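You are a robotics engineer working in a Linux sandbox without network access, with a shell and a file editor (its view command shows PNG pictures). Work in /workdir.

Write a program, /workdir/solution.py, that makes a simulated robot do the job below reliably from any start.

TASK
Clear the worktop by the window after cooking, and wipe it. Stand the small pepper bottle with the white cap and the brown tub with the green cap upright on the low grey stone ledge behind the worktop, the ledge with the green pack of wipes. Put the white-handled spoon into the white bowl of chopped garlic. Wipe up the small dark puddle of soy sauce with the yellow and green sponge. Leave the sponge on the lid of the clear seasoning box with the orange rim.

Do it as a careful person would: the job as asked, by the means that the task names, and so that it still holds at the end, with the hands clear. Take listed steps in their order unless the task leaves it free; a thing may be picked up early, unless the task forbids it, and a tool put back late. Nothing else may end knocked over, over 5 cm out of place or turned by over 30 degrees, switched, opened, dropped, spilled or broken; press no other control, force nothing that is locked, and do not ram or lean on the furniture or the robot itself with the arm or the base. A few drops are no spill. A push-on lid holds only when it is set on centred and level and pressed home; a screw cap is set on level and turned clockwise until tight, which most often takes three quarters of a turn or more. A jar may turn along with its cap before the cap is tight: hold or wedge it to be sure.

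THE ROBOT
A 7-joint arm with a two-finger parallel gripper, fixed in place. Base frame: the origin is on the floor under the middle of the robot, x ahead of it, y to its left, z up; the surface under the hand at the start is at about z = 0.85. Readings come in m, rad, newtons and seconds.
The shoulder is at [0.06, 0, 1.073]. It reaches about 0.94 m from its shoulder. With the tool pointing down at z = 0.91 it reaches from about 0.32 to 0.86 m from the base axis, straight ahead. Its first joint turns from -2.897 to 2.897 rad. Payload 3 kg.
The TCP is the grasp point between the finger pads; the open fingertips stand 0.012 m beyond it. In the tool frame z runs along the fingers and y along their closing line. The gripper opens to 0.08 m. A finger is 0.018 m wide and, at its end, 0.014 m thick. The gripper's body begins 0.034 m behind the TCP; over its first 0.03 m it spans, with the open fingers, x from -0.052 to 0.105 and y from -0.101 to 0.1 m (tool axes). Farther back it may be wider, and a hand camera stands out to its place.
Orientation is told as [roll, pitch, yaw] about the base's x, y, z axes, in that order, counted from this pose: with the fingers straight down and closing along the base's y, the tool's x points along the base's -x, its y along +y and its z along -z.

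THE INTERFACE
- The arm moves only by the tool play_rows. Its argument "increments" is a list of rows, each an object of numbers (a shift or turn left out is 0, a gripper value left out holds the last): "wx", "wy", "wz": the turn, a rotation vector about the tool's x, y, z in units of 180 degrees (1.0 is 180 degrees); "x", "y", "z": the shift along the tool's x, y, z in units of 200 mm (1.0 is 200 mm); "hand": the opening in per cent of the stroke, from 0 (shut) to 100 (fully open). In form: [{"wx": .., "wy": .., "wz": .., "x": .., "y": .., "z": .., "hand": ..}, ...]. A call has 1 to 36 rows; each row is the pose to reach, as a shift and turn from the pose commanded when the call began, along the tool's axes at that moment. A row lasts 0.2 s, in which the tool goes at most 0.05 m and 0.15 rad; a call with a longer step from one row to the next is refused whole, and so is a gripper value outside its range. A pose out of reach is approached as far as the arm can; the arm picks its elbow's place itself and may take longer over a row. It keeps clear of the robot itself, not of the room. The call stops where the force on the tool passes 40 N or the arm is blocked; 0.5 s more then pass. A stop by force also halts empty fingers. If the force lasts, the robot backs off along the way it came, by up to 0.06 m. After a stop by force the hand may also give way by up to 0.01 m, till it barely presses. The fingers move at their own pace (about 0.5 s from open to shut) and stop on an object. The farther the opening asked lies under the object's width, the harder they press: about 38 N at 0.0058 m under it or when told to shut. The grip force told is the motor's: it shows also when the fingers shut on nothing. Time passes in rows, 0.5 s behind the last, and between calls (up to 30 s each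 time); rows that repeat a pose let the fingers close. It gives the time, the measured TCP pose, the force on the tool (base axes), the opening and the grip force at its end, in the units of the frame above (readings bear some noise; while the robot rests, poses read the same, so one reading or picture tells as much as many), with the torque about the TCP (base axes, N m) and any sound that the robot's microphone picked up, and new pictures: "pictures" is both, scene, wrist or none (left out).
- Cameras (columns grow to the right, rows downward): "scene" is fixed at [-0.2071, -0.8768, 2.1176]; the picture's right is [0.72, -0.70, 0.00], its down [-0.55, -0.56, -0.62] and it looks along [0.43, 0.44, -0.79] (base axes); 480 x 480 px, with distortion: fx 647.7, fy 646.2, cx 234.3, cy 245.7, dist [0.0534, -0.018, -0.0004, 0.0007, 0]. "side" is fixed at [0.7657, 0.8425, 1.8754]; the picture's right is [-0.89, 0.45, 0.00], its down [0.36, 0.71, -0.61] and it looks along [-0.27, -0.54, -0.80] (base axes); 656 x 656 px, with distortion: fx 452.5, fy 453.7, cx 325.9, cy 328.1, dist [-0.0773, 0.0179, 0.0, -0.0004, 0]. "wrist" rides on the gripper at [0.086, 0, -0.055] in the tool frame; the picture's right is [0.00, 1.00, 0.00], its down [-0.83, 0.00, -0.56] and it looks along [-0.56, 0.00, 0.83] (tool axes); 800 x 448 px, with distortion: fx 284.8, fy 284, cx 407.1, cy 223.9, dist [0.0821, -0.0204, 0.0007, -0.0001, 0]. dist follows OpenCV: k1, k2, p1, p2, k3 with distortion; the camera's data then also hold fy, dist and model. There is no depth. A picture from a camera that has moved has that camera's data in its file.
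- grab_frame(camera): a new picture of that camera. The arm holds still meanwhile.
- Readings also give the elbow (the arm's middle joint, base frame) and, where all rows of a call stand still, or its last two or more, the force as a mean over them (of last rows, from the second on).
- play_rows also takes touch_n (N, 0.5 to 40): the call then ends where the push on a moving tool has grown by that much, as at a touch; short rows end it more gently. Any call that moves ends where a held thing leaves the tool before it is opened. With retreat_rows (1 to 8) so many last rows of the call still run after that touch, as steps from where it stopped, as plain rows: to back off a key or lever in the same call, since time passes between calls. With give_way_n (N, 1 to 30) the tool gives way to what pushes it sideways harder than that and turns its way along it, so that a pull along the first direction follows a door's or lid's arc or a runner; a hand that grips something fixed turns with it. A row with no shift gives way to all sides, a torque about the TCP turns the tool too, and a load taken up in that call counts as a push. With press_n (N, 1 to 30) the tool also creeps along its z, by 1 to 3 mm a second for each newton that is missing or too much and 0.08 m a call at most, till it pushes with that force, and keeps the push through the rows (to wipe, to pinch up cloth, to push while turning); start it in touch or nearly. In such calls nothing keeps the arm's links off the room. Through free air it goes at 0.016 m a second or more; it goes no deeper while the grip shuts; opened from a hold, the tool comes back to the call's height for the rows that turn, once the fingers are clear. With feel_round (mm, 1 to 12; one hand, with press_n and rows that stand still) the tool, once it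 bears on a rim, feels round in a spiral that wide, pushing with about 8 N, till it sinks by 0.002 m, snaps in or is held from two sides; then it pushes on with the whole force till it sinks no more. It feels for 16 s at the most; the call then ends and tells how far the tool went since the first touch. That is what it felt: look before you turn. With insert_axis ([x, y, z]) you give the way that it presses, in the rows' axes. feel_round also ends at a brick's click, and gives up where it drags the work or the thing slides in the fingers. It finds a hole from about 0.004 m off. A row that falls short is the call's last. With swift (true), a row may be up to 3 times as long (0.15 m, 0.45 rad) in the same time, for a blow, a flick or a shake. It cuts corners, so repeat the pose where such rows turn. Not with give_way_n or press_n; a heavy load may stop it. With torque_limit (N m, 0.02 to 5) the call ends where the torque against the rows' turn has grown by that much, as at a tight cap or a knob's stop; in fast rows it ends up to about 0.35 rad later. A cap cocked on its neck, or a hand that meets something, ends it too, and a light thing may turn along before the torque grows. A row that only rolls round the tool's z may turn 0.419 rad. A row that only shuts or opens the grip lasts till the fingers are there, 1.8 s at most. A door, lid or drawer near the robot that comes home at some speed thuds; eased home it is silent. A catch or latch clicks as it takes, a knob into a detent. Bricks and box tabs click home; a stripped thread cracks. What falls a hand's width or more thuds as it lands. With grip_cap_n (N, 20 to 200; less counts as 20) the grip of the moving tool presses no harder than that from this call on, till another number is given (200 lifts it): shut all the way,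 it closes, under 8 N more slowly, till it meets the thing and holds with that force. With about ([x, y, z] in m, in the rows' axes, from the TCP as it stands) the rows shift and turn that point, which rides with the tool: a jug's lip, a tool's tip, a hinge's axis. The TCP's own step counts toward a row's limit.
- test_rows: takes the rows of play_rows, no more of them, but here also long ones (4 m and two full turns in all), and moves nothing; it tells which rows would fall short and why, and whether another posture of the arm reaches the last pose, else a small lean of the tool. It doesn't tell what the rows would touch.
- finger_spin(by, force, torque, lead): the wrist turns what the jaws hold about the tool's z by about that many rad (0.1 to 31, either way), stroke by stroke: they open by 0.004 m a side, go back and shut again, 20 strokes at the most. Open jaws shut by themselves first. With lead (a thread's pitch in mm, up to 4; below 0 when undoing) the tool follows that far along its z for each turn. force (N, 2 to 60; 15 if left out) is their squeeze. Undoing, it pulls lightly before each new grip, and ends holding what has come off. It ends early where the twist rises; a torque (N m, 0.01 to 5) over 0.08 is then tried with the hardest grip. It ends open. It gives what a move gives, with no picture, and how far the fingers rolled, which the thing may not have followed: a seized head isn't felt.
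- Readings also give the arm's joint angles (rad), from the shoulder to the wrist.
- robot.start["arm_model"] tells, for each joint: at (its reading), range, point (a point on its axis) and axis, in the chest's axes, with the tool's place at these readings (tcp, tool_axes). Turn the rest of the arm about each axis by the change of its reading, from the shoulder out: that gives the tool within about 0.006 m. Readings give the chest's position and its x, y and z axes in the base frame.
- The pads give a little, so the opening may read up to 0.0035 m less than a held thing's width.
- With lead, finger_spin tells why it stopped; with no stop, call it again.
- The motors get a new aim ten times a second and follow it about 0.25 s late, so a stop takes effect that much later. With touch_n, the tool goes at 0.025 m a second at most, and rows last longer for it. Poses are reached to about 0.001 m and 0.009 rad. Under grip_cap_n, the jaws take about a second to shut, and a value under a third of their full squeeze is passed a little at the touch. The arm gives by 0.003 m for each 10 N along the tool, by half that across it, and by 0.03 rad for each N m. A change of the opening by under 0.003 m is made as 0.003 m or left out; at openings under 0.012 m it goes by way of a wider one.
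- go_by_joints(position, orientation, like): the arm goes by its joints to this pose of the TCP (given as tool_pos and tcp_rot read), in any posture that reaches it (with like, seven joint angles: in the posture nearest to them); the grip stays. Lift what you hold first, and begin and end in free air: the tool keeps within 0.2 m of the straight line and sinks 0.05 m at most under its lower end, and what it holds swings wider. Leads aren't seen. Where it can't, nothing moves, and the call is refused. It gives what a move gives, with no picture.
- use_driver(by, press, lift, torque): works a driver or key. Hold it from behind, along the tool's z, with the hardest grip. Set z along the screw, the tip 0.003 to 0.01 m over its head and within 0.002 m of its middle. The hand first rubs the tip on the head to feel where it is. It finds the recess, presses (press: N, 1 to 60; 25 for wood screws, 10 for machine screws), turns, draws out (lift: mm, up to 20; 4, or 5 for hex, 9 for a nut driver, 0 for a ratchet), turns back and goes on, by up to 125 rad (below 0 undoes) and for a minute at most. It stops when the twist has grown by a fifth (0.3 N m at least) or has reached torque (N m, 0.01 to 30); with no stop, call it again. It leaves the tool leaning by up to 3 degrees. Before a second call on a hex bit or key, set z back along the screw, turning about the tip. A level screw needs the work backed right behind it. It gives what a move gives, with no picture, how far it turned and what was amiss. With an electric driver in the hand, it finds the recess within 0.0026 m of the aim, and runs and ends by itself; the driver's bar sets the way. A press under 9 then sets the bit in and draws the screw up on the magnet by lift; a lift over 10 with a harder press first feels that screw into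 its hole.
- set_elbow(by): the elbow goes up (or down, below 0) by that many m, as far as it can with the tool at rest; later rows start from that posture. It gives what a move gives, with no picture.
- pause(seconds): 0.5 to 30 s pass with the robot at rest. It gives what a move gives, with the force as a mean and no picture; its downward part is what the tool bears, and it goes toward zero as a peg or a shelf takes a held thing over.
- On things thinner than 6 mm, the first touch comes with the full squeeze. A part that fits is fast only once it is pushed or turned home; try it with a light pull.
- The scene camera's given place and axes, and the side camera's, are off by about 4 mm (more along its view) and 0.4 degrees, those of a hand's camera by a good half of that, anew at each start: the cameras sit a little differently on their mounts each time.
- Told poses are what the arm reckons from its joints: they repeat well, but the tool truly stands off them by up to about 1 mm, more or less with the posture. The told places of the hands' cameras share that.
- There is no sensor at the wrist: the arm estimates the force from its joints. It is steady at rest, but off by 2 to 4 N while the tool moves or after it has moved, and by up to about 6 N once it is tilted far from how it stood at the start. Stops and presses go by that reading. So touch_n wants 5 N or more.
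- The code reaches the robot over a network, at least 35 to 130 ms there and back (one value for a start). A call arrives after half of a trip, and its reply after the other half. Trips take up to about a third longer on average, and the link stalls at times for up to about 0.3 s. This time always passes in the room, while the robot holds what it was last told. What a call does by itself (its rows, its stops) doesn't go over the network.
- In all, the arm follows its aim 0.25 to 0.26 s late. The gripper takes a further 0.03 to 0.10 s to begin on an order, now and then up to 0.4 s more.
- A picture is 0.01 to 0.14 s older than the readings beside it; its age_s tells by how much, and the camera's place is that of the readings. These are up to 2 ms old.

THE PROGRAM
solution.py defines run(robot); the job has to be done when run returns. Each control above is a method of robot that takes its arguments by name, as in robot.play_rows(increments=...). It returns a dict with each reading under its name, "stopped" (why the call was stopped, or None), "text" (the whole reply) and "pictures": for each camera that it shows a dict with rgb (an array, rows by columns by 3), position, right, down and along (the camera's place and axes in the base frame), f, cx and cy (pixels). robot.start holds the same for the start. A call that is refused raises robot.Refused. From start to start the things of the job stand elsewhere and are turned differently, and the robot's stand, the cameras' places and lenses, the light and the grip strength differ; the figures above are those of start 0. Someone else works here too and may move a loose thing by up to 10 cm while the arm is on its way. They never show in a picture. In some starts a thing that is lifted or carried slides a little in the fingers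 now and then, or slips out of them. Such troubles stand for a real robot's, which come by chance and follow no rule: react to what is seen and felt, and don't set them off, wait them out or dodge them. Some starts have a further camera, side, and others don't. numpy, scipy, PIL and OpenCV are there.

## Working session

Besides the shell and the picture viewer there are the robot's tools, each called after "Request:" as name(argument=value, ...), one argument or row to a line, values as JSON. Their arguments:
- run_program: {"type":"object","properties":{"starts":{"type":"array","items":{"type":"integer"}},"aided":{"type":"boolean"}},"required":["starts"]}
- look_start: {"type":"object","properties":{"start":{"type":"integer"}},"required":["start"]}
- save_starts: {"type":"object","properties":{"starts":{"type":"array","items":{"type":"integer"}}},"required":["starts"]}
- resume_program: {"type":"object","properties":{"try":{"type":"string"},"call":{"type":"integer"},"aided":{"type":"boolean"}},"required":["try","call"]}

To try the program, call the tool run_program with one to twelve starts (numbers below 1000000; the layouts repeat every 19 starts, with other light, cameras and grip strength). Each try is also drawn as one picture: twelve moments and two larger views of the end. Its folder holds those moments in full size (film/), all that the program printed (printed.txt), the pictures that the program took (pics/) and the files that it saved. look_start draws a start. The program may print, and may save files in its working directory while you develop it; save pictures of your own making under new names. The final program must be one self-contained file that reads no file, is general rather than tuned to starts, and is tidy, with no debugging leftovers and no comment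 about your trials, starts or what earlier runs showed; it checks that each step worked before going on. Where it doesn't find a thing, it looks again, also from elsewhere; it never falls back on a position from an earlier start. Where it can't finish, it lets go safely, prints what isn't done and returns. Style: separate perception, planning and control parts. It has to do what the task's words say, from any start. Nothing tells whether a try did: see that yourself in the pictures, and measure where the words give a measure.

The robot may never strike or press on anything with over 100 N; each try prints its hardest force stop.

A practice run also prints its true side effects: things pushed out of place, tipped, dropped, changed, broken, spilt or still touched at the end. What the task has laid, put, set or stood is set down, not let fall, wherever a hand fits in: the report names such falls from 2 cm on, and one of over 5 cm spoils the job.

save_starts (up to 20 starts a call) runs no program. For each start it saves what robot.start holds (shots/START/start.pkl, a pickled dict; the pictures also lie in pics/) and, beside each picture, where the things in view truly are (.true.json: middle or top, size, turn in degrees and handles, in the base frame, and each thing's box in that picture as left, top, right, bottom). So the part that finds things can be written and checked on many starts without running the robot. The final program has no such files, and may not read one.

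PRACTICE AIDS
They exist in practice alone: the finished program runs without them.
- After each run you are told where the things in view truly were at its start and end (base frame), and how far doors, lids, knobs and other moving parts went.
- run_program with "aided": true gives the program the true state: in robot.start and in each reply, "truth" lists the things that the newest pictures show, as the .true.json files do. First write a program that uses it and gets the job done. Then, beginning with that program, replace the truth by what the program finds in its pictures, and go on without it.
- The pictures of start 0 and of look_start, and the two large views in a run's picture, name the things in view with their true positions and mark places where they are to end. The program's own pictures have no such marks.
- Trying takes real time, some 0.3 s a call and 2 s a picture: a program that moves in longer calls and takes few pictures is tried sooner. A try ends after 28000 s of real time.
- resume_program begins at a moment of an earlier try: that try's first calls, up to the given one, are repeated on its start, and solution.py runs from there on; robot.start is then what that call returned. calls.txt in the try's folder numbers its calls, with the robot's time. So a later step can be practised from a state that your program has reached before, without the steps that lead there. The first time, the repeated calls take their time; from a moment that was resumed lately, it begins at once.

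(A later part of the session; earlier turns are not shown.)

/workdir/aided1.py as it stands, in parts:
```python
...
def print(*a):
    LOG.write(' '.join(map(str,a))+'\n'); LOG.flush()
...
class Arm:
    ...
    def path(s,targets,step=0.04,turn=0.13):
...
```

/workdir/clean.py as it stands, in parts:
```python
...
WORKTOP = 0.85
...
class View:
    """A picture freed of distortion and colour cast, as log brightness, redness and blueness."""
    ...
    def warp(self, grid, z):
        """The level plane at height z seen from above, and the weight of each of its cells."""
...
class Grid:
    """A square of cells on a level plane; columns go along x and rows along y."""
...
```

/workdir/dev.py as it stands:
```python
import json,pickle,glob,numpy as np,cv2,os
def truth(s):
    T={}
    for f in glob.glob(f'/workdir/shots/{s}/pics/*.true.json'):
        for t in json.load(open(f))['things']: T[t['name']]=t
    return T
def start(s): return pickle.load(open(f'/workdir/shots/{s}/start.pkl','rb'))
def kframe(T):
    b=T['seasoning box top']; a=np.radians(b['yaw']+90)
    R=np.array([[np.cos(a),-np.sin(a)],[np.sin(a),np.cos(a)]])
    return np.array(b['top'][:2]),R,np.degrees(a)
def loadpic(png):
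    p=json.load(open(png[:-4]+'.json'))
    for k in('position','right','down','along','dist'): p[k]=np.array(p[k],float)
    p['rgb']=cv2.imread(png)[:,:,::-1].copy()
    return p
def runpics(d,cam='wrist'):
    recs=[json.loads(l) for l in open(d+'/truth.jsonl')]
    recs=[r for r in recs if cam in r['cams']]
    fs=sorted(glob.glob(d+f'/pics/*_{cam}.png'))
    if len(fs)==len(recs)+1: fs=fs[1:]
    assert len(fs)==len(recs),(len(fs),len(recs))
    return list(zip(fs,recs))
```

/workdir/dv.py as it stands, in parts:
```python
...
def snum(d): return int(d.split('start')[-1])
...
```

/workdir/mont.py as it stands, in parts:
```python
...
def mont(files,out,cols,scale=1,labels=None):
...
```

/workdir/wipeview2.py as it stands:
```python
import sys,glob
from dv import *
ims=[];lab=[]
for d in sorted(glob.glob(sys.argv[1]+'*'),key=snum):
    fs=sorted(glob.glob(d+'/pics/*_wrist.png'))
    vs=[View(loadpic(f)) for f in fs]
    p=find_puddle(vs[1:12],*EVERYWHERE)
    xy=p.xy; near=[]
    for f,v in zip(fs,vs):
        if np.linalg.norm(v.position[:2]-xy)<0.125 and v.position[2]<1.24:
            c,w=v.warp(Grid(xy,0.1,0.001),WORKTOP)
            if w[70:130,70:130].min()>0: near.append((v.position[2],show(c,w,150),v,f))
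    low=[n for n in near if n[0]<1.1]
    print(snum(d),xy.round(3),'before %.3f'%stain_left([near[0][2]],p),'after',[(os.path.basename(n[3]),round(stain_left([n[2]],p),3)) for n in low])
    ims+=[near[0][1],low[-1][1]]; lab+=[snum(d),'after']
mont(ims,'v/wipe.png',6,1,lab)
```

View /workdir/v/wipe.png

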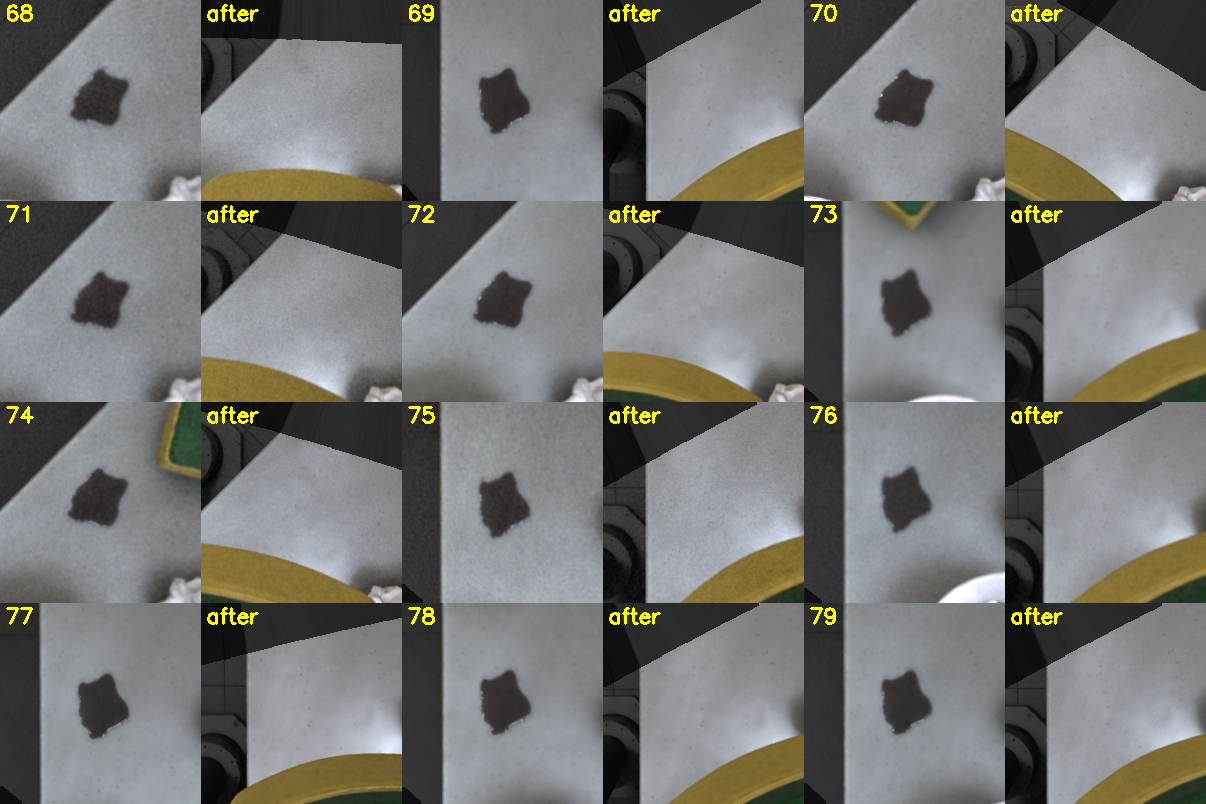

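Request:
run_program(
  starts=[80,81,82,83,84,85,86],
  aided=false,
)

```text
start 80: the program ran to its end; ended at 354 s after 223 calls; force stops 0; side effects: none; picture: runs/025_start80/film.png
truly, at the start (base frame, m): white pepper bottle middle [0.267, 0.25, 0.903], turned 176.0 degrees; stone ledge top [0.255, 0.721, 0.885], turned -45.0 degrees; chicken powder tub middle [0.001, 0.462, 0.895], turned 2.0 degrees; white-handled spoon middle [0.197, 0.386, 0.939], turned 62.0 degrees; white bowl middle [0.369, 0.127, 0.884], turned 15.0 degrees; sponge middle [0.583, -0.165, 0.866]; seasoning box top top [0.198, 0.348, 0.932], turned -45.0 degrees; lid middle [0.001, 0.462, 0.935], turned 2.0 degrees; wipes pack lid middle [0.23, 0.578, 0.951], turned to -0.0 degrees (shut 0.0, open 150.0); wipes lid frame middle [0.23, 0.579, 0.947], turned -45.0 degrees; seasoning box clasp middle [0.267, 0.418, 0.935], turned to 88.0 degrees (shut 0.0, open 90.0); seasoning box lid middle [0.198, 0.348, 0.93], turned to -0.0 degrees (shut 0.0, open 105.0); kitchen wipes pack middle [0.229, 0.578, 0.915]; lid middle [0.368, 0.415, 0.973], turned -45.0 degrees; stock cup middle [0.202, 0.395, 0.889], turned -45.0 degrees; pepper cup middle [0.146, 0.339, 0.889], turned -45.0 degrees
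truly, at the end (base frame, m): white pepper bottle middle [0.417, 0.538, 0.938], turned 170.0 degrees; chicken powder tub middle [0.144, 0.688, 0.93], turned 0.0 degrees; white-handled spoon middle [0.339, 0.157, 0.914], turned -46.0 degrees; white bowl middle [0.369, 0.127, 0.884], turned 15.0 degrees; sponge middle [0.194, 0.347, 0.949]; seasoning box top top [0.198, 0.348, 0.932], turned -45.0 degrees; seasoning box lid middle [0.198, 0.348, 0.93], turned to -0.0 degrees (shut 0.0, open 105.0); seasoning box clasp middle [0.267, 0.418, 0.935], turned to 88.0 degrees (shut 0.0, open 90.0); lid middle [0.368, 0.415, 0.973], turned -45.0 degrees; stock cup middle [0.202, 0.395, 0.889], turned -45.0 degrees; little plastic spoon middle [0.195, 0.344, 0.886], turned -97.0 degrees; sugar cup middle [0.246, 0.351, 0.889], turned -45.0 degrees; seasoning box middle [0.199, 0.35, 0.889], turned -45.0 degrees; pepper cup middle [0.146, 0.339, 0.889], turned -45.0 degrees; salt cup middle [0.19, 0.295, 0.889], turned -45.0 degrees; five-spice jar middle [0.368, 0.415, 0.933], turned -45.0 degrees
truly, parts that move: wipes pack lid turns from 0 (shut) to 150 (open) degrees: -0 at the start, -0 to -0 on the way, -0 at the end; seasoning box clasp turns from 0 (shut) to 90 (open) degrees: 88 at the start, 88 to 88 on the way, 88 at the end; seasoning box lid turns from 0 (shut) to 105 (open) degrees: -0 at the start, -0 to -0 on the way, -0 at the end; light switch rocker turns from -7 (shut) to 7 (open) degrees: 7 at the start, 7 to 7 on the way, 7 at the end; narrow cupboard door turns from 0 (shut) to 108 (open) degrees: 0 at the start, 0 to 0 on the way, 0 at the end
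All done.

start 81: the program ran to its end; ended at 332 s after 196 calls; force stops 0; side effects: none; picture: runs/025_start81/film.png
truly, at the start (base frame, m): white pepper bottle middle [0.362, 0.277, 0.903], turned 49.0 degrees; stone ledge top [0.325, 0.721, 0.885], turned -45.0 degrees; chicken powder tub middle [0.156, 0.445, 0.895], turned -41.0 degrees; white-handled spoon middle [0.26, 0.365, 0.94], turned 79.0 degrees; white bowl middle [0.461, 0.154, 0.884], turned 13.0 degrees; sponge middle [0.624, -0.112, 0.866]; seasoning box top top [0.268, 0.348, 0.932], turned -45.0 degrees; lid middle [0.621, 0.344, 1.111], turned -80.0 degrees; lid middle [0.362, 0.277, 0.951], turned 49.0 degrees; light switch rocker middle [0.676, 0.244, 0.967], turned to 7.0 degrees (shut -7.0, open 7.0); crumpled tissue middle [0.63, 0.089, 0.872], its own corners [[0.615, 0.059, 0.854], [0.636, 0.08, 0.853], [0.662, 0.128, 0.851], [0.609, 0.113, 0.864]], 26% lying open; soy sauce bottle middle [0.621, 0.344, 1.001], turned -80.0 degrees; starch bag middle [0.684, 0.158, 0.934], turned -42.0 degrees; lid middle [0.438, 0.415, 0.973], turned -45.0 degrees; seasoning box lid middle [0.268, 0.348, 0.93], turned to -0.0 degrees (shut 0.0, open 105.0); five-spice jar middle [0.438, 0.415, 0.933], turned -45.0 degrees
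truly, at the end (base frame, m): white pepper bottle middle [0.543, 0.487, 0.938], turned -8.0 degrees; stone ledge top [0.325, 0.721, 0.885], turned -45.0 degrees; chicken powder tub middle [0.197, 0.701, 0.93], turned 83.0 degrees; white-handled spoon middle [0.432, 0.179, 0.916], turned -45.0 degrees; white bowl middle [0.462, 0.153, 0.884], turned 14.0 degrees; sponge middle [0.273, 0.349, 0.949]; seasoning box top top [0.268, 0.348, 0.932], turned -45.0 degrees; seasoning box lid middle [0.268, 0.348, 0.93], turned to -0.0 degrees (shut 0.0, open 105.0); seasoning box clasp middle [0.338, 0.418, 0.935], turned to 88.0 degrees (shut 0.0, open 90.0); lid middle [0.438, 0.415, 0.973], turned -45.0 degrees; sugar cup middle [0.317, 0.351, 0.889], turned -45.0 degrees; little plastic spoon middle [0.265, 0.344, 0.886], turned -97.0 degrees; stock cup middle [0.273, 0.395, 0.889], turned -45.0 degrees; seasoning box middle [0.27, 0.35, 0.889], turned -45.0 degrees; five-spice jar middle [0.438, 0.415, 0.933], turned -45.0 degrees; salt cup middle [0.261, 0.295, 0.889], turned -45.0 degrees
truly, parts that move: light switch rocker turns from -7 (shut) to 7 (open) degrees: 7 at the start, 7 to 7 on the way, 7 at the end; seasoning box lid turns from 0 (shut) to 105 (open) degrees: -0 at the start, -0 to -0 on the way, -0 at the end; seasoning box clasp turns from 0 (shut) to 90 (open) degrees: 88 at the start, 88 to 88 on the way, 88 at the end; wipes pack lid turns from 0 (shut) to 150 (open) degrees: -0 at the start, -0 to -0 on the way, -0 at the end; narrow cupboard door turns from 0 (shut) to 108 (open) degrees: 0 at the start, 0 to 0 on the way, 0 at the end; window handle turns from 0 (shut) to 90 (open) degrees: 0 at the start, 0 to 0 on the way, 0 at the end
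All done.

start 82: the program ran to its end; ended at 364 s after 228 calls; force stops 0; side effects: none; picture: runs/025_start82/film.png
truly, at the start (base frame, m): white pepper bottle middle [0.399, -0.1, 0.903], turned 3.0 degrees; chicken powder tub middle [0.38, 0.17, 0.895], turned -90.0 degrees; white-handled spoon middle [0.423, 0.053, 0.94], turned -8.0 degrees; white bowl middle [0.398, -0.257, 0.884], turned -11.0 degrees; sponge middle [0.346, -0.679, 0.866]; seasoning box top top [0.436, 0.006, 0.932], turned -90.0 degrees; lid middle [0.399, -0.1, 0.951], turned 3.0 degrees; lid middle [0.603, -0.067, 0.973], turned -90.0 degrees; seasoning box lid middle [0.436, 0.006, 0.93], turned to -0.0 degrees (shut 0.0, open 105.0); seasoning box clasp middle [0.534, 0.006, 0.935], turned to 88.0 degrees (shut 0.0, open 90.0); five-spice jar middle [0.603, -0.067, 0.933], turned -90.0 degrees; sugar cup middle [0.472, -0.026, 0.889], turned -90.0 degrees; lid middle [0.682, -0.246, 1.111], turned -125.0 degrees; salt cup middle [0.393, -0.026, 0.889], turned -90.0 degrees; little plastic spoon middle [0.431, 0.006, 0.886], turned -142.0 degrees; seasoning box middle [0.439, 0.006, 0.889], turned -90.0 degrees
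truly, at the end (base frame, m): white pepper bottle middle [0.681, 0.006, 0.938], turned -88.0 degrees; chicken powder tub middle [0.635, 0.302, 0.93], turned -59.0 degrees; white-handled spoon middle [0.386, -0.219, 0.915], turned -75.0 degrees; white bowl middle [0.398, -0.257, 0.884], turned -11.0 degrees; sponge middle [0.437, 0.003, 0.949]; seasoning box top top [0.436, 0.006, 0.932], turned -90.0 degrees; seasoning box lid middle [0.436, 0.006, 0.93], turned to -0.0 degrees (shut 0.0, open 105.0); seasoning box clasp middle [0.534, 0.006, 0.935], turned to 88.0 degrees (shut 0.0, open 90.0); lid middle [0.603, -0.067, 0.973], turned -90.0 degrees; lid middle [0.681, 0.006, 0.986], turned -88.0 degrees; sugar cup middle [0.472, -0.026, 0.889], turned -90.0 degrees; stock cup middle [0.472, 0.036, 0.889], turned -90.0 degrees; five-spice jar middle [0.603, -0.067, 0.933], turned -90.0 degrees; seasoning box middle [0.439, 0.006, 0.889], turned -90.0 degrees; salt cup middle [0.393, -0.026, 0.889], turned -90.0 degrees; pepper cup middle [0.393, 0.036, 0.889], turned -90.0 degrees
truly, parts that move: seasoning box lid turns from 0 (shut) to 105 (open) degrees: -0 at the start, -0 to -0 on the way, -0 at the end; seasoning box clasp turns from 0 (shut) to 90 (open) degrees: 88 at the start, 88 to 88 on the way, 88 at the end; wipes pack lid turns from 0 (shut) to 150 (open) degrees: -0 at the start, -0 to -0 on the way, -0 at the end; light switch rocker turns from -7 (shut) to 7 (open) degrees: 7 at the start, 7 to 7 on the way, 7 at the end; hob power key slides from 0 (shut) to 2 (open) mm: -0 at the start, -0 to -0 on the way, -0 at the end; narrow cupboard door turns from 0 (shut) to 108 (open) degrees: 0 at the start, 0 to 0 on the way, 0 at the end
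All done.

start 83: the program ran to its end; ended at 288 s after 179 calls; force stops 0; side effects: none; picture: runs/025_start83/film.png
truly, at the start (base frame, m): white pepper bottle middle [0.392, 0.314, 0.903], turned -46.0 degrees; stone ledge top [0.325, 0.721, 0.885], turned -45.0 degrees; chicken powder tub middle [0.118, 0.472, 0.895], turned -103.0 degrees; white-handled spoon middle [0.265, 0.354, 0.94], turned -8.0 degrees; white bowl middle [0.36, 0.156, 0.884], turned -45.0 degrees; sponge middle [0.707, -0.151, 0.866]; seasoning box top top [0.268, 0.348, 0.932], turned -45.0 degrees; lid middle [0.621, 0.344, 1.111], turned -80.0 degrees; lid middle [0.392, 0.314, 0.951], turned -46.0 degrees; lid middle [0.438, 0.415, 0.973], turned -45.0 degrees; light switch rocker middle [0.676, 0.244, 0.967], turned to 7.0 degrees (shut -7.0, open 7.0); seasoning box lid middle [0.268, 0.348, 0.93], turned to -0.0 degrees (shut 0.0, open 105.0); soy sauce bottle middle [0.621, 0.344, 1.001], turned -80.0 degrees; salt cup middle [0.261, 0.295, 0.889], turned -45.0 degrees; crumpled tissue middle [0.63, 0.089, 0.872], its own corners [[0.615, 0.059, 0.854], [0.636, 0.08, 0.853], [0.662, 0.128, 0.851], [0.609, 0.113, 0.864]], 26% lying open; starch bag middle [0.684, 0.158, 0.934], turned -42.0 degrees
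truly, at the end (base frame, m): white pepper bottle middle [0.533, 0.471, 0.938], turned -75.0 degrees; stone ledge top [0.325, 0.721, 0.885], turned -45.0 degrees; chicken powder tub middle [0.216, 0.686, 0.93], turned -132.0 degrees; white-handled spoon middle [0.322, 0.178, 0.914], turned -29.0 degrees; white bowl middle [0.36, 0.156, 0.884], turned -45.0 degrees; sponge middle [0.273, 0.348, 0.949]; seasoning box top top [0.268, 0.348, 0.932], turned -45.0 degrees; seasoning box lid middle [0.268, 0.348, 0.93], turned to -0.0 degrees (shut 0.0, open 105.0); seasoning box clasp middle [0.338, 0.418, 0.935], turned to 88.0 degrees (shut 0.0, open 90.0); lid middle [0.438, 0.415, 0.973], turned -45.0 degrees; sugar cup middle [0.317, 0.351, 0.889], turned -45.0 degrees; stock cup middle [0.273, 0.395, 0.889], turned -45.0 degrees; seasoning box middle [0.27, 0.35, 0.889], turned -45.0 degrees; five-spice jar middle [0.438, 0.415, 0.933], turned -45.0 degrees; salt cup middle [0.261, 0.295, 0.889], turned -45.0 degrees; pepper cup middle [0.217, 0.339, 0.889], turned -45.0 degrees
truly, parts that move: light switch rocker turns from -7 (shut) to 7 (open) degrees: 7 at the start, 7 to 7 on the way, 7 at the end; seasoning box lid turns from 0 (shut) to 105 (open) degrees: -0 at the start, -0 to -0 on the way, -0 at the end; seasoning box clasp turns from 0 (shut) to 90 (open) degrees: 88 at the start, 88 to 88 on the way, 88 at the end; wipes pack lid turns from 0 (shut) to 150 (open) degrees: -0 at the start, -0 to -0 on the way, -0 at the end; narrow cupboard door turns from 0 (shut) to 108 (open) degrees: 0 at the start, 0 to 0 on the way, 0 at the end
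All done.

start 84: the program ran to its end; ended at 288 s after 185 calls; force stops 0; side effects: none; picture: runs/025_start84/film.png
truly, at the start (base frame, m): white pepper bottle middle [0.375, 0.368, 0.903], turned -168.0 degrees; stone ledge top [0.325, 0.792, 0.885], turned -45.0 degrees; chicken powder tub middle [0.144, 0.547, 0.895], turned -134.0 degrees; white-handled spoon middle [0.233, 0.433, 0.94], turned 24.0 degrees; white bowl middle [0.452, 0.209, 0.884], turned -116.0 degrees; sponge middle [0.741, -0.095, 0.866]; seasoning box top top [0.268, 0.419, 0.932], turned -45.0 degrees; lid middle [0.621, 0.414, 1.111], turned -80.0 degrees; lid middle [0.375, 0.368, 0.951], turned -168.0 degrees; lid middle [0.438, 0.486, 0.973], turned -45.0 degrees; soy sauce bottle middle [0.621, 0.414, 1.001], turned -80.0 degrees; light switch rocker middle [0.676, 0.314, 0.967], turned to 7.0 degrees (shut -7.0, open 7.0); seasoning box lid middle [0.268, 0.419, 0.93], turned to -0.0 degrees (shut 0.0, open 105.0); five-spice jar middle [0.438, 0.486, 0.933], turned -45.0 degrees; seasoning box clasp middle [0.338, 0.488, 0.935], turned to 88.0 degrees (shut 0.0, open 90.0); salt cup middle [0.261, 0.365, 0.889], turned -45.0 degrees
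truly, at the end (base frame, m): white pepper bottle middle [0.586, 0.544, 0.938], turned 129.0 degrees; stone ledge top [0.325, 0.792, 0.885], turned -45.0 degrees; chicken powder tub middle [0.215, 0.757, 0.93], turned -41.0 degrees; white-handled spoon middle [0.411, 0.231, 0.913], turned -35.0 degrees; white bowl middle [0.452, 0.209, 0.884], turned -116.0 degrees; sponge middle [0.266, 0.42, 0.949]; seasoning box top top [0.268, 0.419, 0.932], turned -45.0 degrees; seasoning box lid middle [0.268, 0.419, 0.93], turned to -0.0 degrees (shut 0.0, open 105.0); seasoning box clasp middle [0.338, 0.488, 0.935], turned to 88.0 degrees (shut 0.0, open 90.0); lid middle [0.438, 0.486, 0.973], turned -45.0 degrees; stock cup middle [0.273, 0.465, 0.889], turned -45.0 degrees; sugar cup middle [0.317, 0.421, 0.889], turned -45.0 degrees; seasoning box middle [0.27, 0.421, 0.889], turned -45.0 degrees; pepper cup middle [0.217, 0.409, 0.889], turned -45.0 degrees; five-spice jar middle [0.438, 0.486, 0.933], turned -45.0 degrees; salt cup middle [0.261, 0.365, 0.889], turned -45.0 degrees
truly, parts that move: light switch rocker turns from -7 (shut) to 7 (open) degrees: 7 at the start, 7 to 7 on the way, 7 at the end; seasoning box lid turns from 0 (shut) to 105 (open) degrees: -0 at the start, -0 to -0 on the way, -0 at the end; seasoning box clasp turns from 0 (shut) to 90 (open) degrees: 88 at the start, 88 to 88 on the way, 88 at the end; wipes pack lid turns from 0 (shut) to 150 (open) degrees: -0 at the start, -0 to -0 on the way, -0 at the end; window handle turns from 0 (shut) to 90 (open) degrees: 0 at the start, 0 to 0 on the way, 0 at the end; hob power key slides from 0 (shut) to 2 (open) mm: -0 at the start, -0 to -0 on the way, -0 at the end; narrow cupboard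 door turns from 0 (shut) to 108 (open) degrees: 0 at the start, 0 to 0 on the way, 0 at the end
All done.

start 85: the program ran to its end; ended at 295 s after 181 calls; force stops 0; side effects: none; picture: runs/025_start85/film.png
truly, at the start (base frame, m): white pepper bottle middle [0.389, 0.301, 0.903], turned -133.0 degrees; stone ledge top [0.325, 0.721, 0.885], turned -45.0 degrees; chicken powder tub middle [0.147, 0.427, 0.895], turned 96.0 degrees; white-handled spoon middle [0.233, 0.362, 0.94], turned 24.0 degrees; white bowl middle [0.416, 0.143, 0.884], turned 33.0 degrees; sponge middle [0.663, -0.196, 0.866]; seasoning box top top [0.268, 0.348, 0.932], turned -45.0 degrees; lid middle [0.389, 0.301, 0.951], turned -133.0 degrees; lid middle [0.621, 0.344, 1.111], turned -80.0 degrees; lid middle [0.438, 0.415, 0.973], turned -45.0 degrees; seasoning box lid middle [0.268, 0.348, 0.93], turned to -0.0 degrees (shut 0.0, open 105.0); seasoning box clasp middle [0.338, 0.418, 0.935], turned to 88.0 degrees (shut 0.0, open 90.0); five-spice jar middle [0.438, 0.415, 0.933], turned -45.0 degrees; salt cup middle [0.261, 0.295, 0.889], turned -45.0 degrees; sugar cup middle [0.317, 0.351, 0.889], turned -45.0 degrees; soy sauce bottle middle [0.621, 0.344, 1.001], turned -80.0 degrees
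truly, at the end (base frame, m): white pepper bottle middle [0.46, 0.539, 0.938], turned -132.0 degrees; chicken powder tub middle [0.214, 0.689, 0.93], turned 83.0 degrees; white-handled spoon middle [0.378, 0.163, 0.914], turned -31.0 degrees; white bowl middle [0.416, 0.143, 0.884], turned 33.0 degrees; sponge middle [0.268, 0.352, 0.949]; seasoning box top top [0.268, 0.348, 0.932], turned -45.0 degrees; seasoning box lid middle [0.268, 0.348, 0.93], turned to -0.0 degrees (shut 0.0, open 105.0); seasoning box clasp middle [0.338, 0.418, 0.935], turned to 88.0 degrees (shut 0.0, open 90.0); lid middle [0.438, 0.415, 0.973], turned -45.0 degrees; stock cup middle [0.273, 0.395, 0.889], turned -45.0 degrees; sugar cup middle [0.317, 0.351, 0.889], turned -45.0 degrees; little plastic spoon middle [0.265, 0.344, 0.886], turned -97.0 degrees; seasoning box middle [0.27, 0.35, 0.889], turned -45.0 degrees; five-spice jar middle [0.438, 0.415, 0.933], turned -45.0 degrees; pepper cup middle [0.217, 0.339, 0.889], turned -45.0 degrees; salt cup middle [0.261, 0.295, 0.889], turned -45.0 degrees
truly, parts that move: seasoning box lid turns from 0 (shut) to 105 (open) degrees: -0 at the start, -0 to -0 on the way, -0 at the end; seasoning box clasp turns from 0 (shut) to 90 (open) degrees: 88 at the start, 88 to 88 on the way, 88 at the end; wipes pack lid turns from 0 (shut) to 150 (open) degrees: -0 at the start, -0 to -0 on the way, -0 at the end; light switch rocker turns from -7 (shut) to 7 (open) degrees: 7 at the start, 7 to 7 on the way, 7 at the end; narrow cupboard door turns from 0 (shut) to 108 (open) degrees: 0 at the start, 0 to 0 on the way, 0 at the end; window handle turns from 0 (shut) to 90 (open) degrees: 0 at the start, 0 to 0 on the way, 0 at the end
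All done.

start 86: the program ran to its end; ended at 310 s after 194 calls; force stops 0; side effects: none; picture: runs/025_start86/film.png
truly, at the start (base frame, m): white pepper bottle middle [0.36, 0.14, 0.903], turned -90.0 degrees; stone ledge top [0.64, 0.48, 0.885], turned -90.0 degrees; chicken powder tub middle [0.27, 0.461, 0.895], turned 133.0 degrees; white-handled spoon middle [0.281, 0.282, 0.934], turned 152.0 degrees; white bowl middle [0.365, -0.004, 0.884], turned -2.0 degrees; sponge middle [0.267, -0.456, 0.866]; seasoning box top top [0.336, 0.256, 0.932], turned -90.0 degrees; lid middle [0.36, 0.14, 0.951], turned -90.0 degrees; lid middle [0.504, 0.184, 0.973], turned -90.0 degrees; lid middle [0.582, 0.004, 1.111], turned -125.0 degrees; seasoning box clasp middle [0.434, 0.256, 0.935], turned to 88.0 degrees (shut 0.0, open 90.0); seasoning box lid middle [0.336, 0.256, 0.93], turned to -0.0 degrees (shut 0.0, open 105.0); five-spice jar middle [0.504, 0.184, 0.933], turned -90.0 degrees; sugar cup middle [0.372, 0.224, 0.889], turned -90.0 degrees; salt cup middle [0.293, 0.224, 0.889], turned -90.0 degrees; soy sauce bottle middle [0.582, 0.004, 1.001], turned -125.0 degrees
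truly, at the end (base frame, m): white pepper bottle middle [0.631, 0.16, 0.938], turned -151.0 degrees; stone ledge top [0.64, 0.48, 0.885], turned -90.0 degrees; chicken powder tub middle [0.536, 0.537, 0.93], turned 120.0 degrees; white-handled spoon middle [0.347, 0.029, 0.915], turned -61.0 degrees; white bowl middle [0.366, -0.006, 0.884], turned -2.0 degrees; sponge middle [0.336, 0.259, 0.949]; seasoning box top top [0.336, 0.256, 0.932], turned -90.0 degrees; seasoning box lid middle [0.336, 0.257, 0.93], turned to -0.0 degrees (shut 0.0, open 105.0); seasoning box clasp middle [0.434, 0.257, 0.935], turned to 88.0 degrees (shut 0.0, open 90.0); lid middle [0.504, 0.184, 0.973], turned -90.0 degrees; stock cup middle [0.372, 0.286, 0.889], turned -90.0 degrees; little plastic spoon middle [0.331, 0.256, 0.886], turned -142.0 degrees; seasoning box middle [0.339, 0.257, 0.889], turned -90.0 degrees; sugar cup middle [0.372, 0.224, 0.889], turned -90.0 degrees; pepper cup middle [0.293, 0.286, 0.889], turned -90.0 degrees; salt cup middle [0.293, 0.224, 0.889], turned -90.0 degrees
truly, parts that move: seasoning box clasp turns from 0 (shut) to 90 (open) degrees: 88 at the start, 88 to 88 on the way, 88 at the end; seasoning box lid turns from 0 (shut) to 105 (open) degrees: -0 at the start, -0 to -0 on the way, -0 at the end; light switch rocker turns from -7 (shut) to 7 (open) degrees: 7 at the start, 7 to 7 on the way, 7 at the end; wipes pack lid turns from 0 (shut) to 150 (open) degrees: -0 at the start, -0 to -0 on the way, -0 at the end; narrow cupboard door turns from 0 (shut) to 108 (open) degrees: 0 at the start, 0 to 0 on the way, 0 at the end; window handle turns from 0 (shut) to 90 (open) degrees: 0 at the start, 0 to 0 on the way, 0 at the end
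All done.
```

```bash
cd /workdir && cat > tl.py <<'E'
import sys,glob,json,os,numpy as np
for d in sys.argv[1:]:
    print(d)
    for f in sorted(glob.glob(d+'/pics/*.json')):
        j=json.load(open(f))
        print(' ',os.path.basename(f)[:-5],np.round(j['position'],3) if 'wrist' in f else '')
E
python tl.py runs/025_start80 runs/025_start82 | paste - - - ; grep -v -E 's (play_rows|grab_frame|go_by_joints)$' runs/025_start8[02]/calls.txt | head; python wipeview2.py runs/025
```

```text
runs/025_start80	  000_scene 	  000_side 
  000_wrist [0.028 0.487 1.27 ]	  007_wrist [0.018 0.244 1.325]	  009_wrist [0.098 0.278 1.325]
  011_wrist [0.136 0.203 1.325]	  015_wrist [0.222 0.196 1.326]	  017_wrist [0.219 0.109 1.326]
  019_wrist [0.289 0.06  1.326]	  023_wrist [ 0.244 -0.014  1.325]	  025_wrist [ 0.279 -0.092  1.325]
  027_wrist [ 0.204 -0.134  1.325]	  031_wrist [ 0.197 -0.219  1.326]	  033_wrist [ 0.111 -0.216  1.326]
  041_wrist [0.154 0.212 1.22 ]	  044_wrist [0.222 0.205 1.219]	  046_wrist [0.22  0.138 1.22 ]
  052_wrist [0.311 0.176 1.099]	  067_wrist [0.153 0.212 1.22 ]	  069_wrist [0.22  0.205 1.22 ]
  071_wrist [0.22  0.139 1.219]	  077_wrist [0.314 0.178 1.099]	  094_wrist [0.442 0.458 1.135]
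  100_wrist [-0.048  0.354  1.22 ]	  102_wrist [0.003 0.398 1.221]	  104_wrist [0.052 0.353 1.22 ]
  108_wrist [0.063 0.404 1.082]	  118_wrist [-0.047  0.352  1.22 ]	  120_wrist [0.002 0.398 1.22 ]
  123_wrist [0.051 0.353 1.221]	  126_wrist [0.065 0.404 1.083]	  141_wrist [0.206 0.63  1.12 ]
  147_wrist [0.249 0.138 1.219]	  149_wrist [0.309 0.107 1.22 ]	  152_wrist [0.282 0.044 1.219]
  158_wrist [0.096 0.297 1.219]	  160_wrist [0.161 0.314 1.22 ]	  162_wrist [0.185 0.25  1.22 ]
  166_wrist [0.138 0.272 1.082]	  175_scene 	  185_wrist [0.265 0.233 1.128]
  189_wrist [0.364 0.028 1.22 ]	  191_wrist [ 0.406 -0.026  1.22 ]	  193_wrist [ 0.357 -0.071  1.219]
  195_wrist [ 0.492 -0.086  1.221]	  199_wrist [ 0.52  -0.147  1.22 ]	  203_wrist [ 0.462 -0.182  1.219]
  209_wrist [ 0.622 -0.24   1.022]	  225_wrist [ 0.498 -0.073  1.085]	  226_scene 
  232_wrist [0.23  0.22  1.135]	  240_wrist [0.153 0.273 1.124]	  243_wrist [0.378 0.488 1.219]
  246_wrist [0.132 0.626 1.22 ]	  251_wrist [0.27 0.14 1.22]	  254_wrist [0.162 0.291 1.22 ]
runs/025_start82	  000_scene 	  000_side 
  000_wrist [ 0.386 -0.084  1.189]	  008_wrist [ 0.111 -0.218  1.325]	  010_wrist [ 0.196 -0.218  1.325]
  013_wrist [ 0.202 -0.135  1.324]	  016_wrist [ 0.28  -0.093  1.325]	  019_wrist [ 0.242 -0.016  1.325]
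  021_wrist [0.288 0.058 1.326]	  024_wrist [0.218 0.106 1.324]	  027_wrist [0.221 0.194 1.325]
  029_wrist [0.135 0.202 1.325]	  032_wrist [0.095 0.277 1.326]	  036_wrist [0.017 0.243 1.326]
  045_wrist [ 0.304 -0.029  1.22 ]	  047_wrist [ 0.335 -0.088  1.22 ]	  050_wrist [ 0.279 -0.124  1.22 ]
  056_wrist [ 0.398 -0.19   1.1  ]	  070_wrist [ 0.307 -0.026  1.22 ]	  073_wrist [ 0.338 -0.085  1.22 ]
  075_wrist [ 0.282 -0.122  1.22 ]	  081_wrist [ 0.4   -0.192  1.098]	  098_wrist [5.960e-01 1.000e-03 1.136e+00]
  103_wrist [0.259 0.167 1.219]	  106_wrist [0.321 0.139 1.219]	  108_wrist [0.299 0.075 1.22 ]
  111_wrist [0.308 0.123 1.083]	  127_wrist [0.594 0.226 1.12 ]	  132_wrist [ 0.329 -0.159  1.221]
  136_wrist [ 0.339 -0.224  1.22 ]	  138_wrist [ 0.274 -0.241  1.22 ]	  143_wrist [0.294 0.087 1.221]
  145_wrist [0.347 0.043 1.221]	  147_wrist [ 0.307 -0.011  1.22 ]	  151_wrist [0.277 0.069 1.076]
  162_wrist [ 0.332 -0.161  1.22 ]	  164_wrist [ 0.341 -0.226  1.22 ]	  166_wrist [ 0.276 -0.241  1.219]
  171_wrist [0.267 0.088 1.222]	  173_wrist [0.318 0.044 1.222]	  175_wrist [ 0.278 -0.01   1.221]
  179_wrist [0.283 0.069 1.078]	  187_scene 	  198_wrist [ 0.359 -0.118  1.127]
  202_wrist [ 0.329 -0.34   1.22 ]	  204_wrist [ 0.319 -0.406  1.219]	  206_wrist [ 0.252 -0.4    1.22 ]
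  208_wrist [ 0.336 -0.559  1.219]	  210_wrist [ 0.303 -0.6    1.22 ]	  212_wrist [ 0.247 -0.604  1.22 ]
  216_wrist [ 0.275 -0.632  1.022]	  233_wrist [ 0.336 -0.502  1.084]	  234_scene 
  239_wrist [ 0.398 -0.124  1.135]	  248_wrist [ 0.362 -0.04   1.125]	  251_wrist [6.170e-01 1.000e-03 1.218e+00]
  253_wrist [0.578 0.274 1.219]	  257_wrist [ 0.321 -0.175  1.221]	  260_wrist [ 0.373 -0.     1.221]
80 [ 0.47 -0.03] before 0.981 after [('225_wrist.png', 0.031)]
81 [ 0.538 -0.031] before 0.978 after [('188_wrist.png', 0.069), ('198_wrist.png', 0.049)]
82 [ 0.36  -0.457] before 1.004 after [('233_wrist.png', 0.023)]
83 [ 0.539 -0.03 ] before 0.999 after [('181_wrist.png', 0.026)]
84 [0.542 0.041] before 1.002 after [('182_wrist.png', 0.03)]
85 [ 0.539 -0.029] before 1.006 after [('185_wrist.png', 0.016)]
86 [ 0.261 -0.2  ] before 1.014 after [('197_wrist.png', 0.04)]
```

View /workdir/runs/025_start80/film.png

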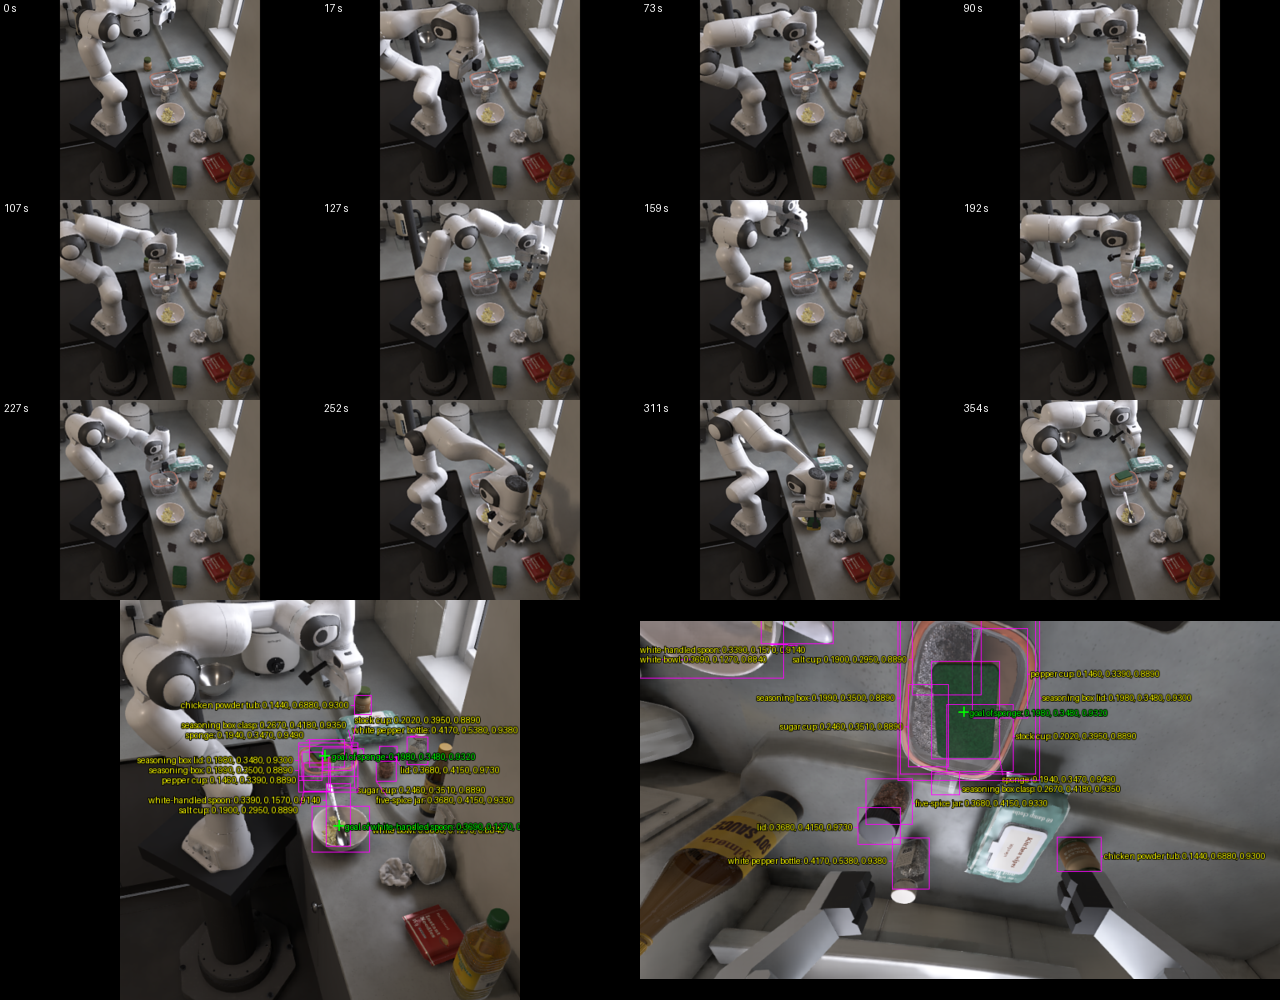

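View /workdir/runs/025_start82/film.png

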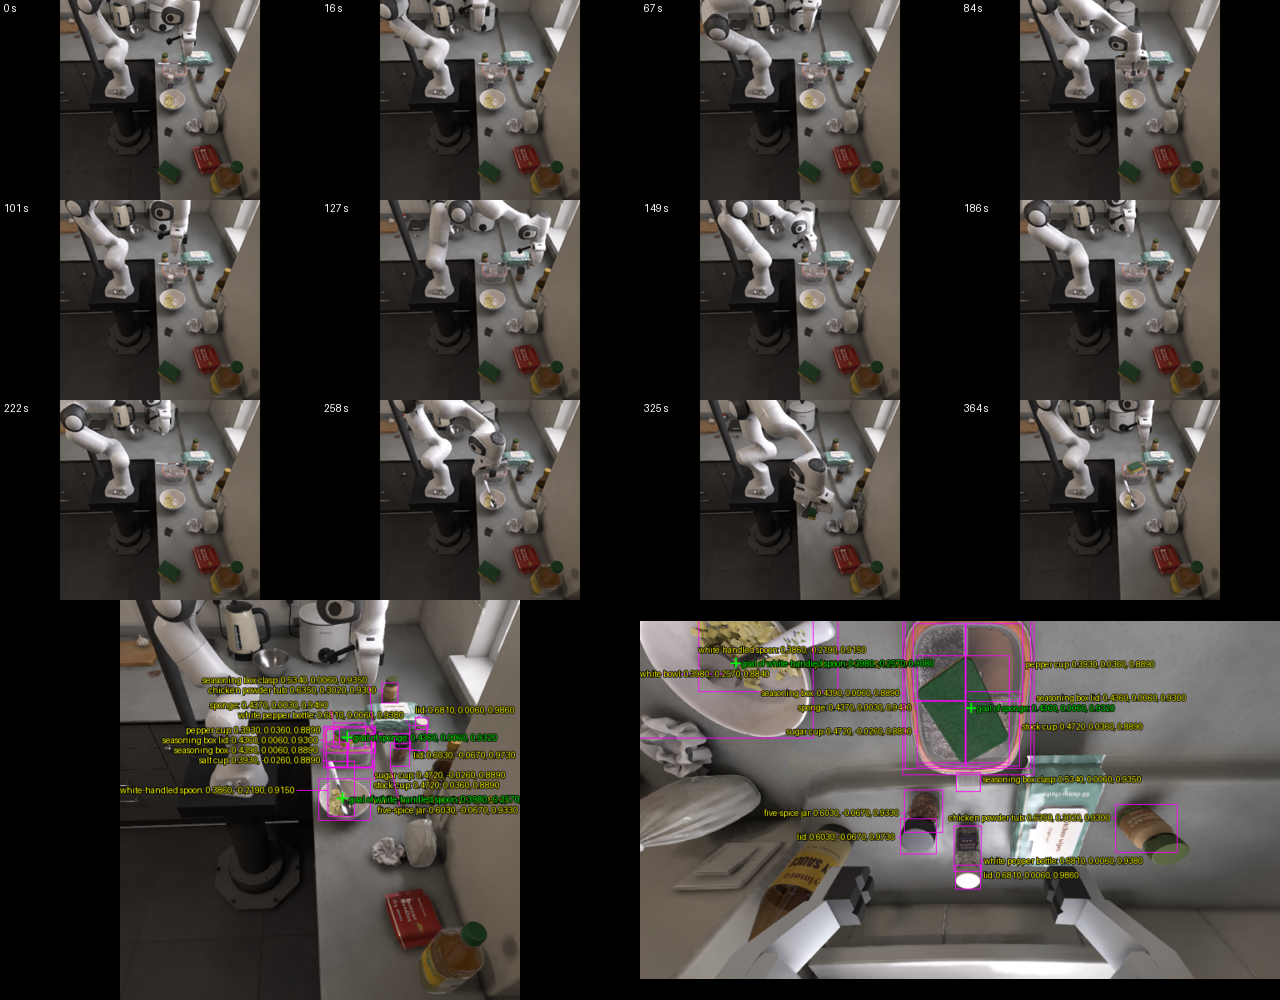

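```bash
cd /workdir && echo 80; sed -n 40,112p runs/025_start80/calls.txt | paste - - - - ; echo 82; sed -n '44,66p;126,146p' runs/025_start82/calls.txt | paste - - - -; head -3 runs/025_start80/calls.txt; cat build.sh; md5sum solution.py runs/025_start80/solution.py runs/024_start68/solution.py
```

```text
80
40 69.1 s grab_frame	41 72.7 s play_rows	42 74.5 s play_rows	43 76.0 s go_by_joints
44 77.4 s play_rows	45 77.5 s grab_frame	46 78.6 s play_rows	47 79.6 s play_rows
48 83.0 s play_rows	49 84.7 s play_rows	50 86.4 s play_rows	51 87.8 s play_rows
52 89.8 s play_rows	53 91.6 s play_rows	54 93.5 s play_rows	55 95.0 s go_by_joints
56 95.1 s grab_frame	57 96.2 s play_rows	58 96.3 s grab_frame	59 97.3 s play_rows
60 97.4 s grab_frame	61 101.1 s play_rows	62 102.9 s play_rows	63 104.4 s go_by_joints
64 105.8 s play_rows	65 106.0 s grab_frame	66 107.0 s play_rows	67 108.0 s play_rows
68 111.4 s play_rows	69 113.1 s play_rows	70 115.3 s play_rows	71 117.4 s play_rows
72 119.3 s play_rows	73 120.8 s play_rows	74 124.2 s play_rows	75 125.4 s play_rows
76 126.8 s play_rows	77 128.0 s play_rows	78 128.2 s grab_frame	79 129.4 s play_rows
80 131.2 s play_rows	81 133.0 s play_rows	82 134.6 s go_by_joints	83 134.7 s grab_frame
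84 135.7 s play_rows	85 135.8 s grab_frame	86 136.9 s play_rows	87 137.0 s grab_frame
88 140.5 s play_rows	89 141.9 s play_rows	90 142.0 s grab_frame	91 143.1 s play_rows
92 144.1 s play_rows	93 147.4 s play_rows	94 149.3 s play_rows	95 150.6 s play_rows
96 152.0 s play_rows	97 154.4 s play_rows	98 156.4 s play_rows	99 156.6 s grab_frame
100 157.7 s play_rows	101 157.8 s grab_frame	102 158.9 s play_rows	103 159.0 s grab_frame
104 162.5 s play_rows	105 163.9 s play_rows	106 164.0 s grab_frame	107 165.1 s play_rows
108 166.1 s play_rows	109 169.4 s play_rows	110 171.2 s play_rows	111 172.6 s play_rows
112 174.4 s play_rows			
82
44 81.5 s play_rows	45 81.6 s grab_frame	46 82.7 s play_rows	47 83.8 s play_rows
48 87.1 s play_rows	49 88.5 s play_rows	50 89.8 s play_rows	51 91.3 s play_rows
52 93.5 s play_rows	53 95.7 s play_rows	54 98.0 s play_rows	55 99.6 s go_by_joints
56 99.7 s grab_frame	57 100.8 s play_rows	58 100.9 s grab_frame	59 102.0 s play_rows
60 102.1 s grab_frame	61 106.2 s play_rows	62 107.7 s go_by_joints	63 109.9 s play_rows
64 111.3 s play_rows	65 111.4 s grab_frame	66 112.5 s play_rows	126 201.2 s play_rows
127 203.0 s play_rows	128 204.2 s play_rows	129 205.7 s play_rows	130 206.9 s play_rows
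131 209.0 s play_rows	132 211.0 s play_rows	133 212.7 s go_by_joints	134 212.8 s grab_frame
135 213.9 s play_rows	136 214.0 s grab_frame	137 215.1 s play_rows	138 215.2 s grab_frame
139 218.2 s play_rows	140 219.8 s play_rows	141 221.5 s go_by_joints	142 221.7 s grab_frame
143 222.7 s play_rows	144 222.8 s grab_frame	145 223.9 s play_rows	146 224.0 s grab_frame
1 1.4 s play_rows
2 2.4 s play_rows
3 3.2 s play_rows
#!/bin/bash
cd /workdir
cat parts/p*.py > clean.py
if [ "$1" = dev ]; then cat clean.py trace.py > solution.py; else cp clean.py solution.py; fi
python -m py_compile solution.py && wc -l clean.py
a0e3e68e518a01fa09181d88b0bfc28b  solution.py
a0e3e68e518a01fa09181d88b0bfc28b  runs/025_start80/solution.py
a0e3e68e518a01fa09181d88b0bfc28b  runs/024_start68/solution.py
```

View /workdir/v/wipe.png

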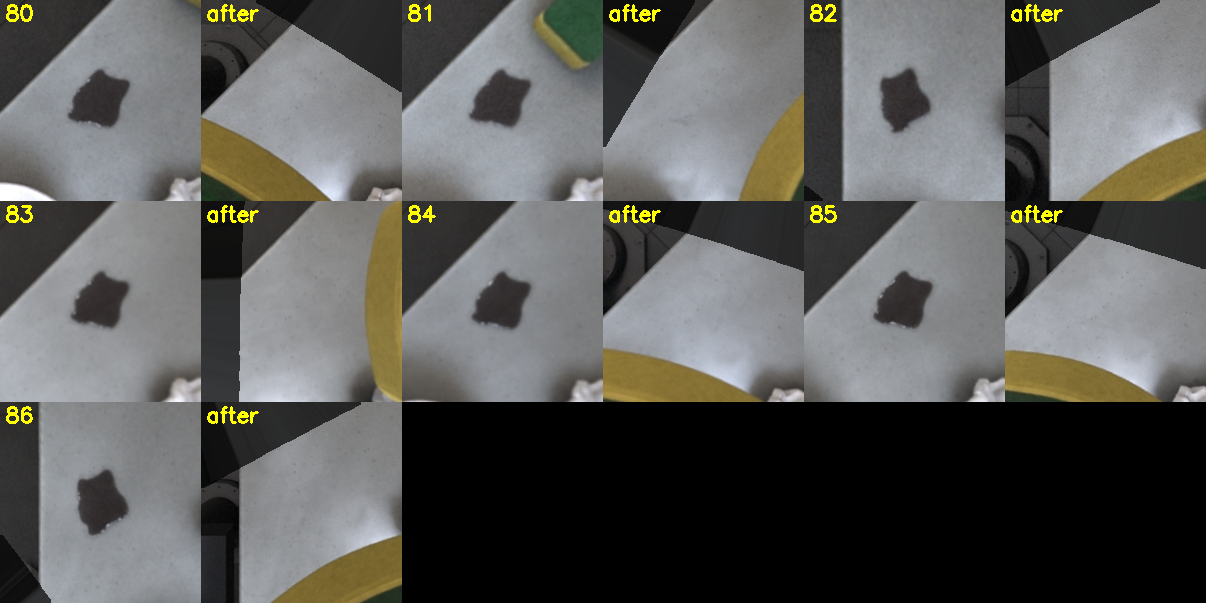

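```bash
cd /workdir && cp solution.py final_solution.py.bak && cat > solution.py <<'E'
def run(robot):
    s = robot.start
    print({k: s.get(k) for k in ("t", "tool_pos", "grip_width", "grip_force", "stopped", "contact_force")})
    print(s.get("text", "")[:500])
E
cat > zoom.py <<'E'
from dv import *
ims=[];lab=[]
for d,n,xy in [('runs/025_start81','188',(0.538,-0.031)),('runs/025_start81','198',(0.538,-0.031)),('runs/025_start83','181',(0.539,-0.03)),('runs/025_start85','185',(0.539,-0.029)),('runs/024_start68','182',(0.539,-0.028)),('runs/025_start84','182',(0.542,0.041))]:
    v=View(loadpic(f'{d}/pics/{n}_wrist.png')); c,w=v.warp(Grid(np.array(xy),0.06,0.0003),WORKTOP)
    L=c[...,0]; L=cv2.GaussianBlur(L,(0,0),2)-cv2.GaussianBlur(L,(0,0),40)
    ims.append(cv2.cvtColor(np.clip(128+L*900,0,255).astype(np.uint8),cv2.COLOR_GRAY2RGB)); lab.append(f'{snum(d)}/{n}')
mont(ims,'v/zoom.png',3,1,lab)
E
python zoom.py
```

```text
(no output)
```

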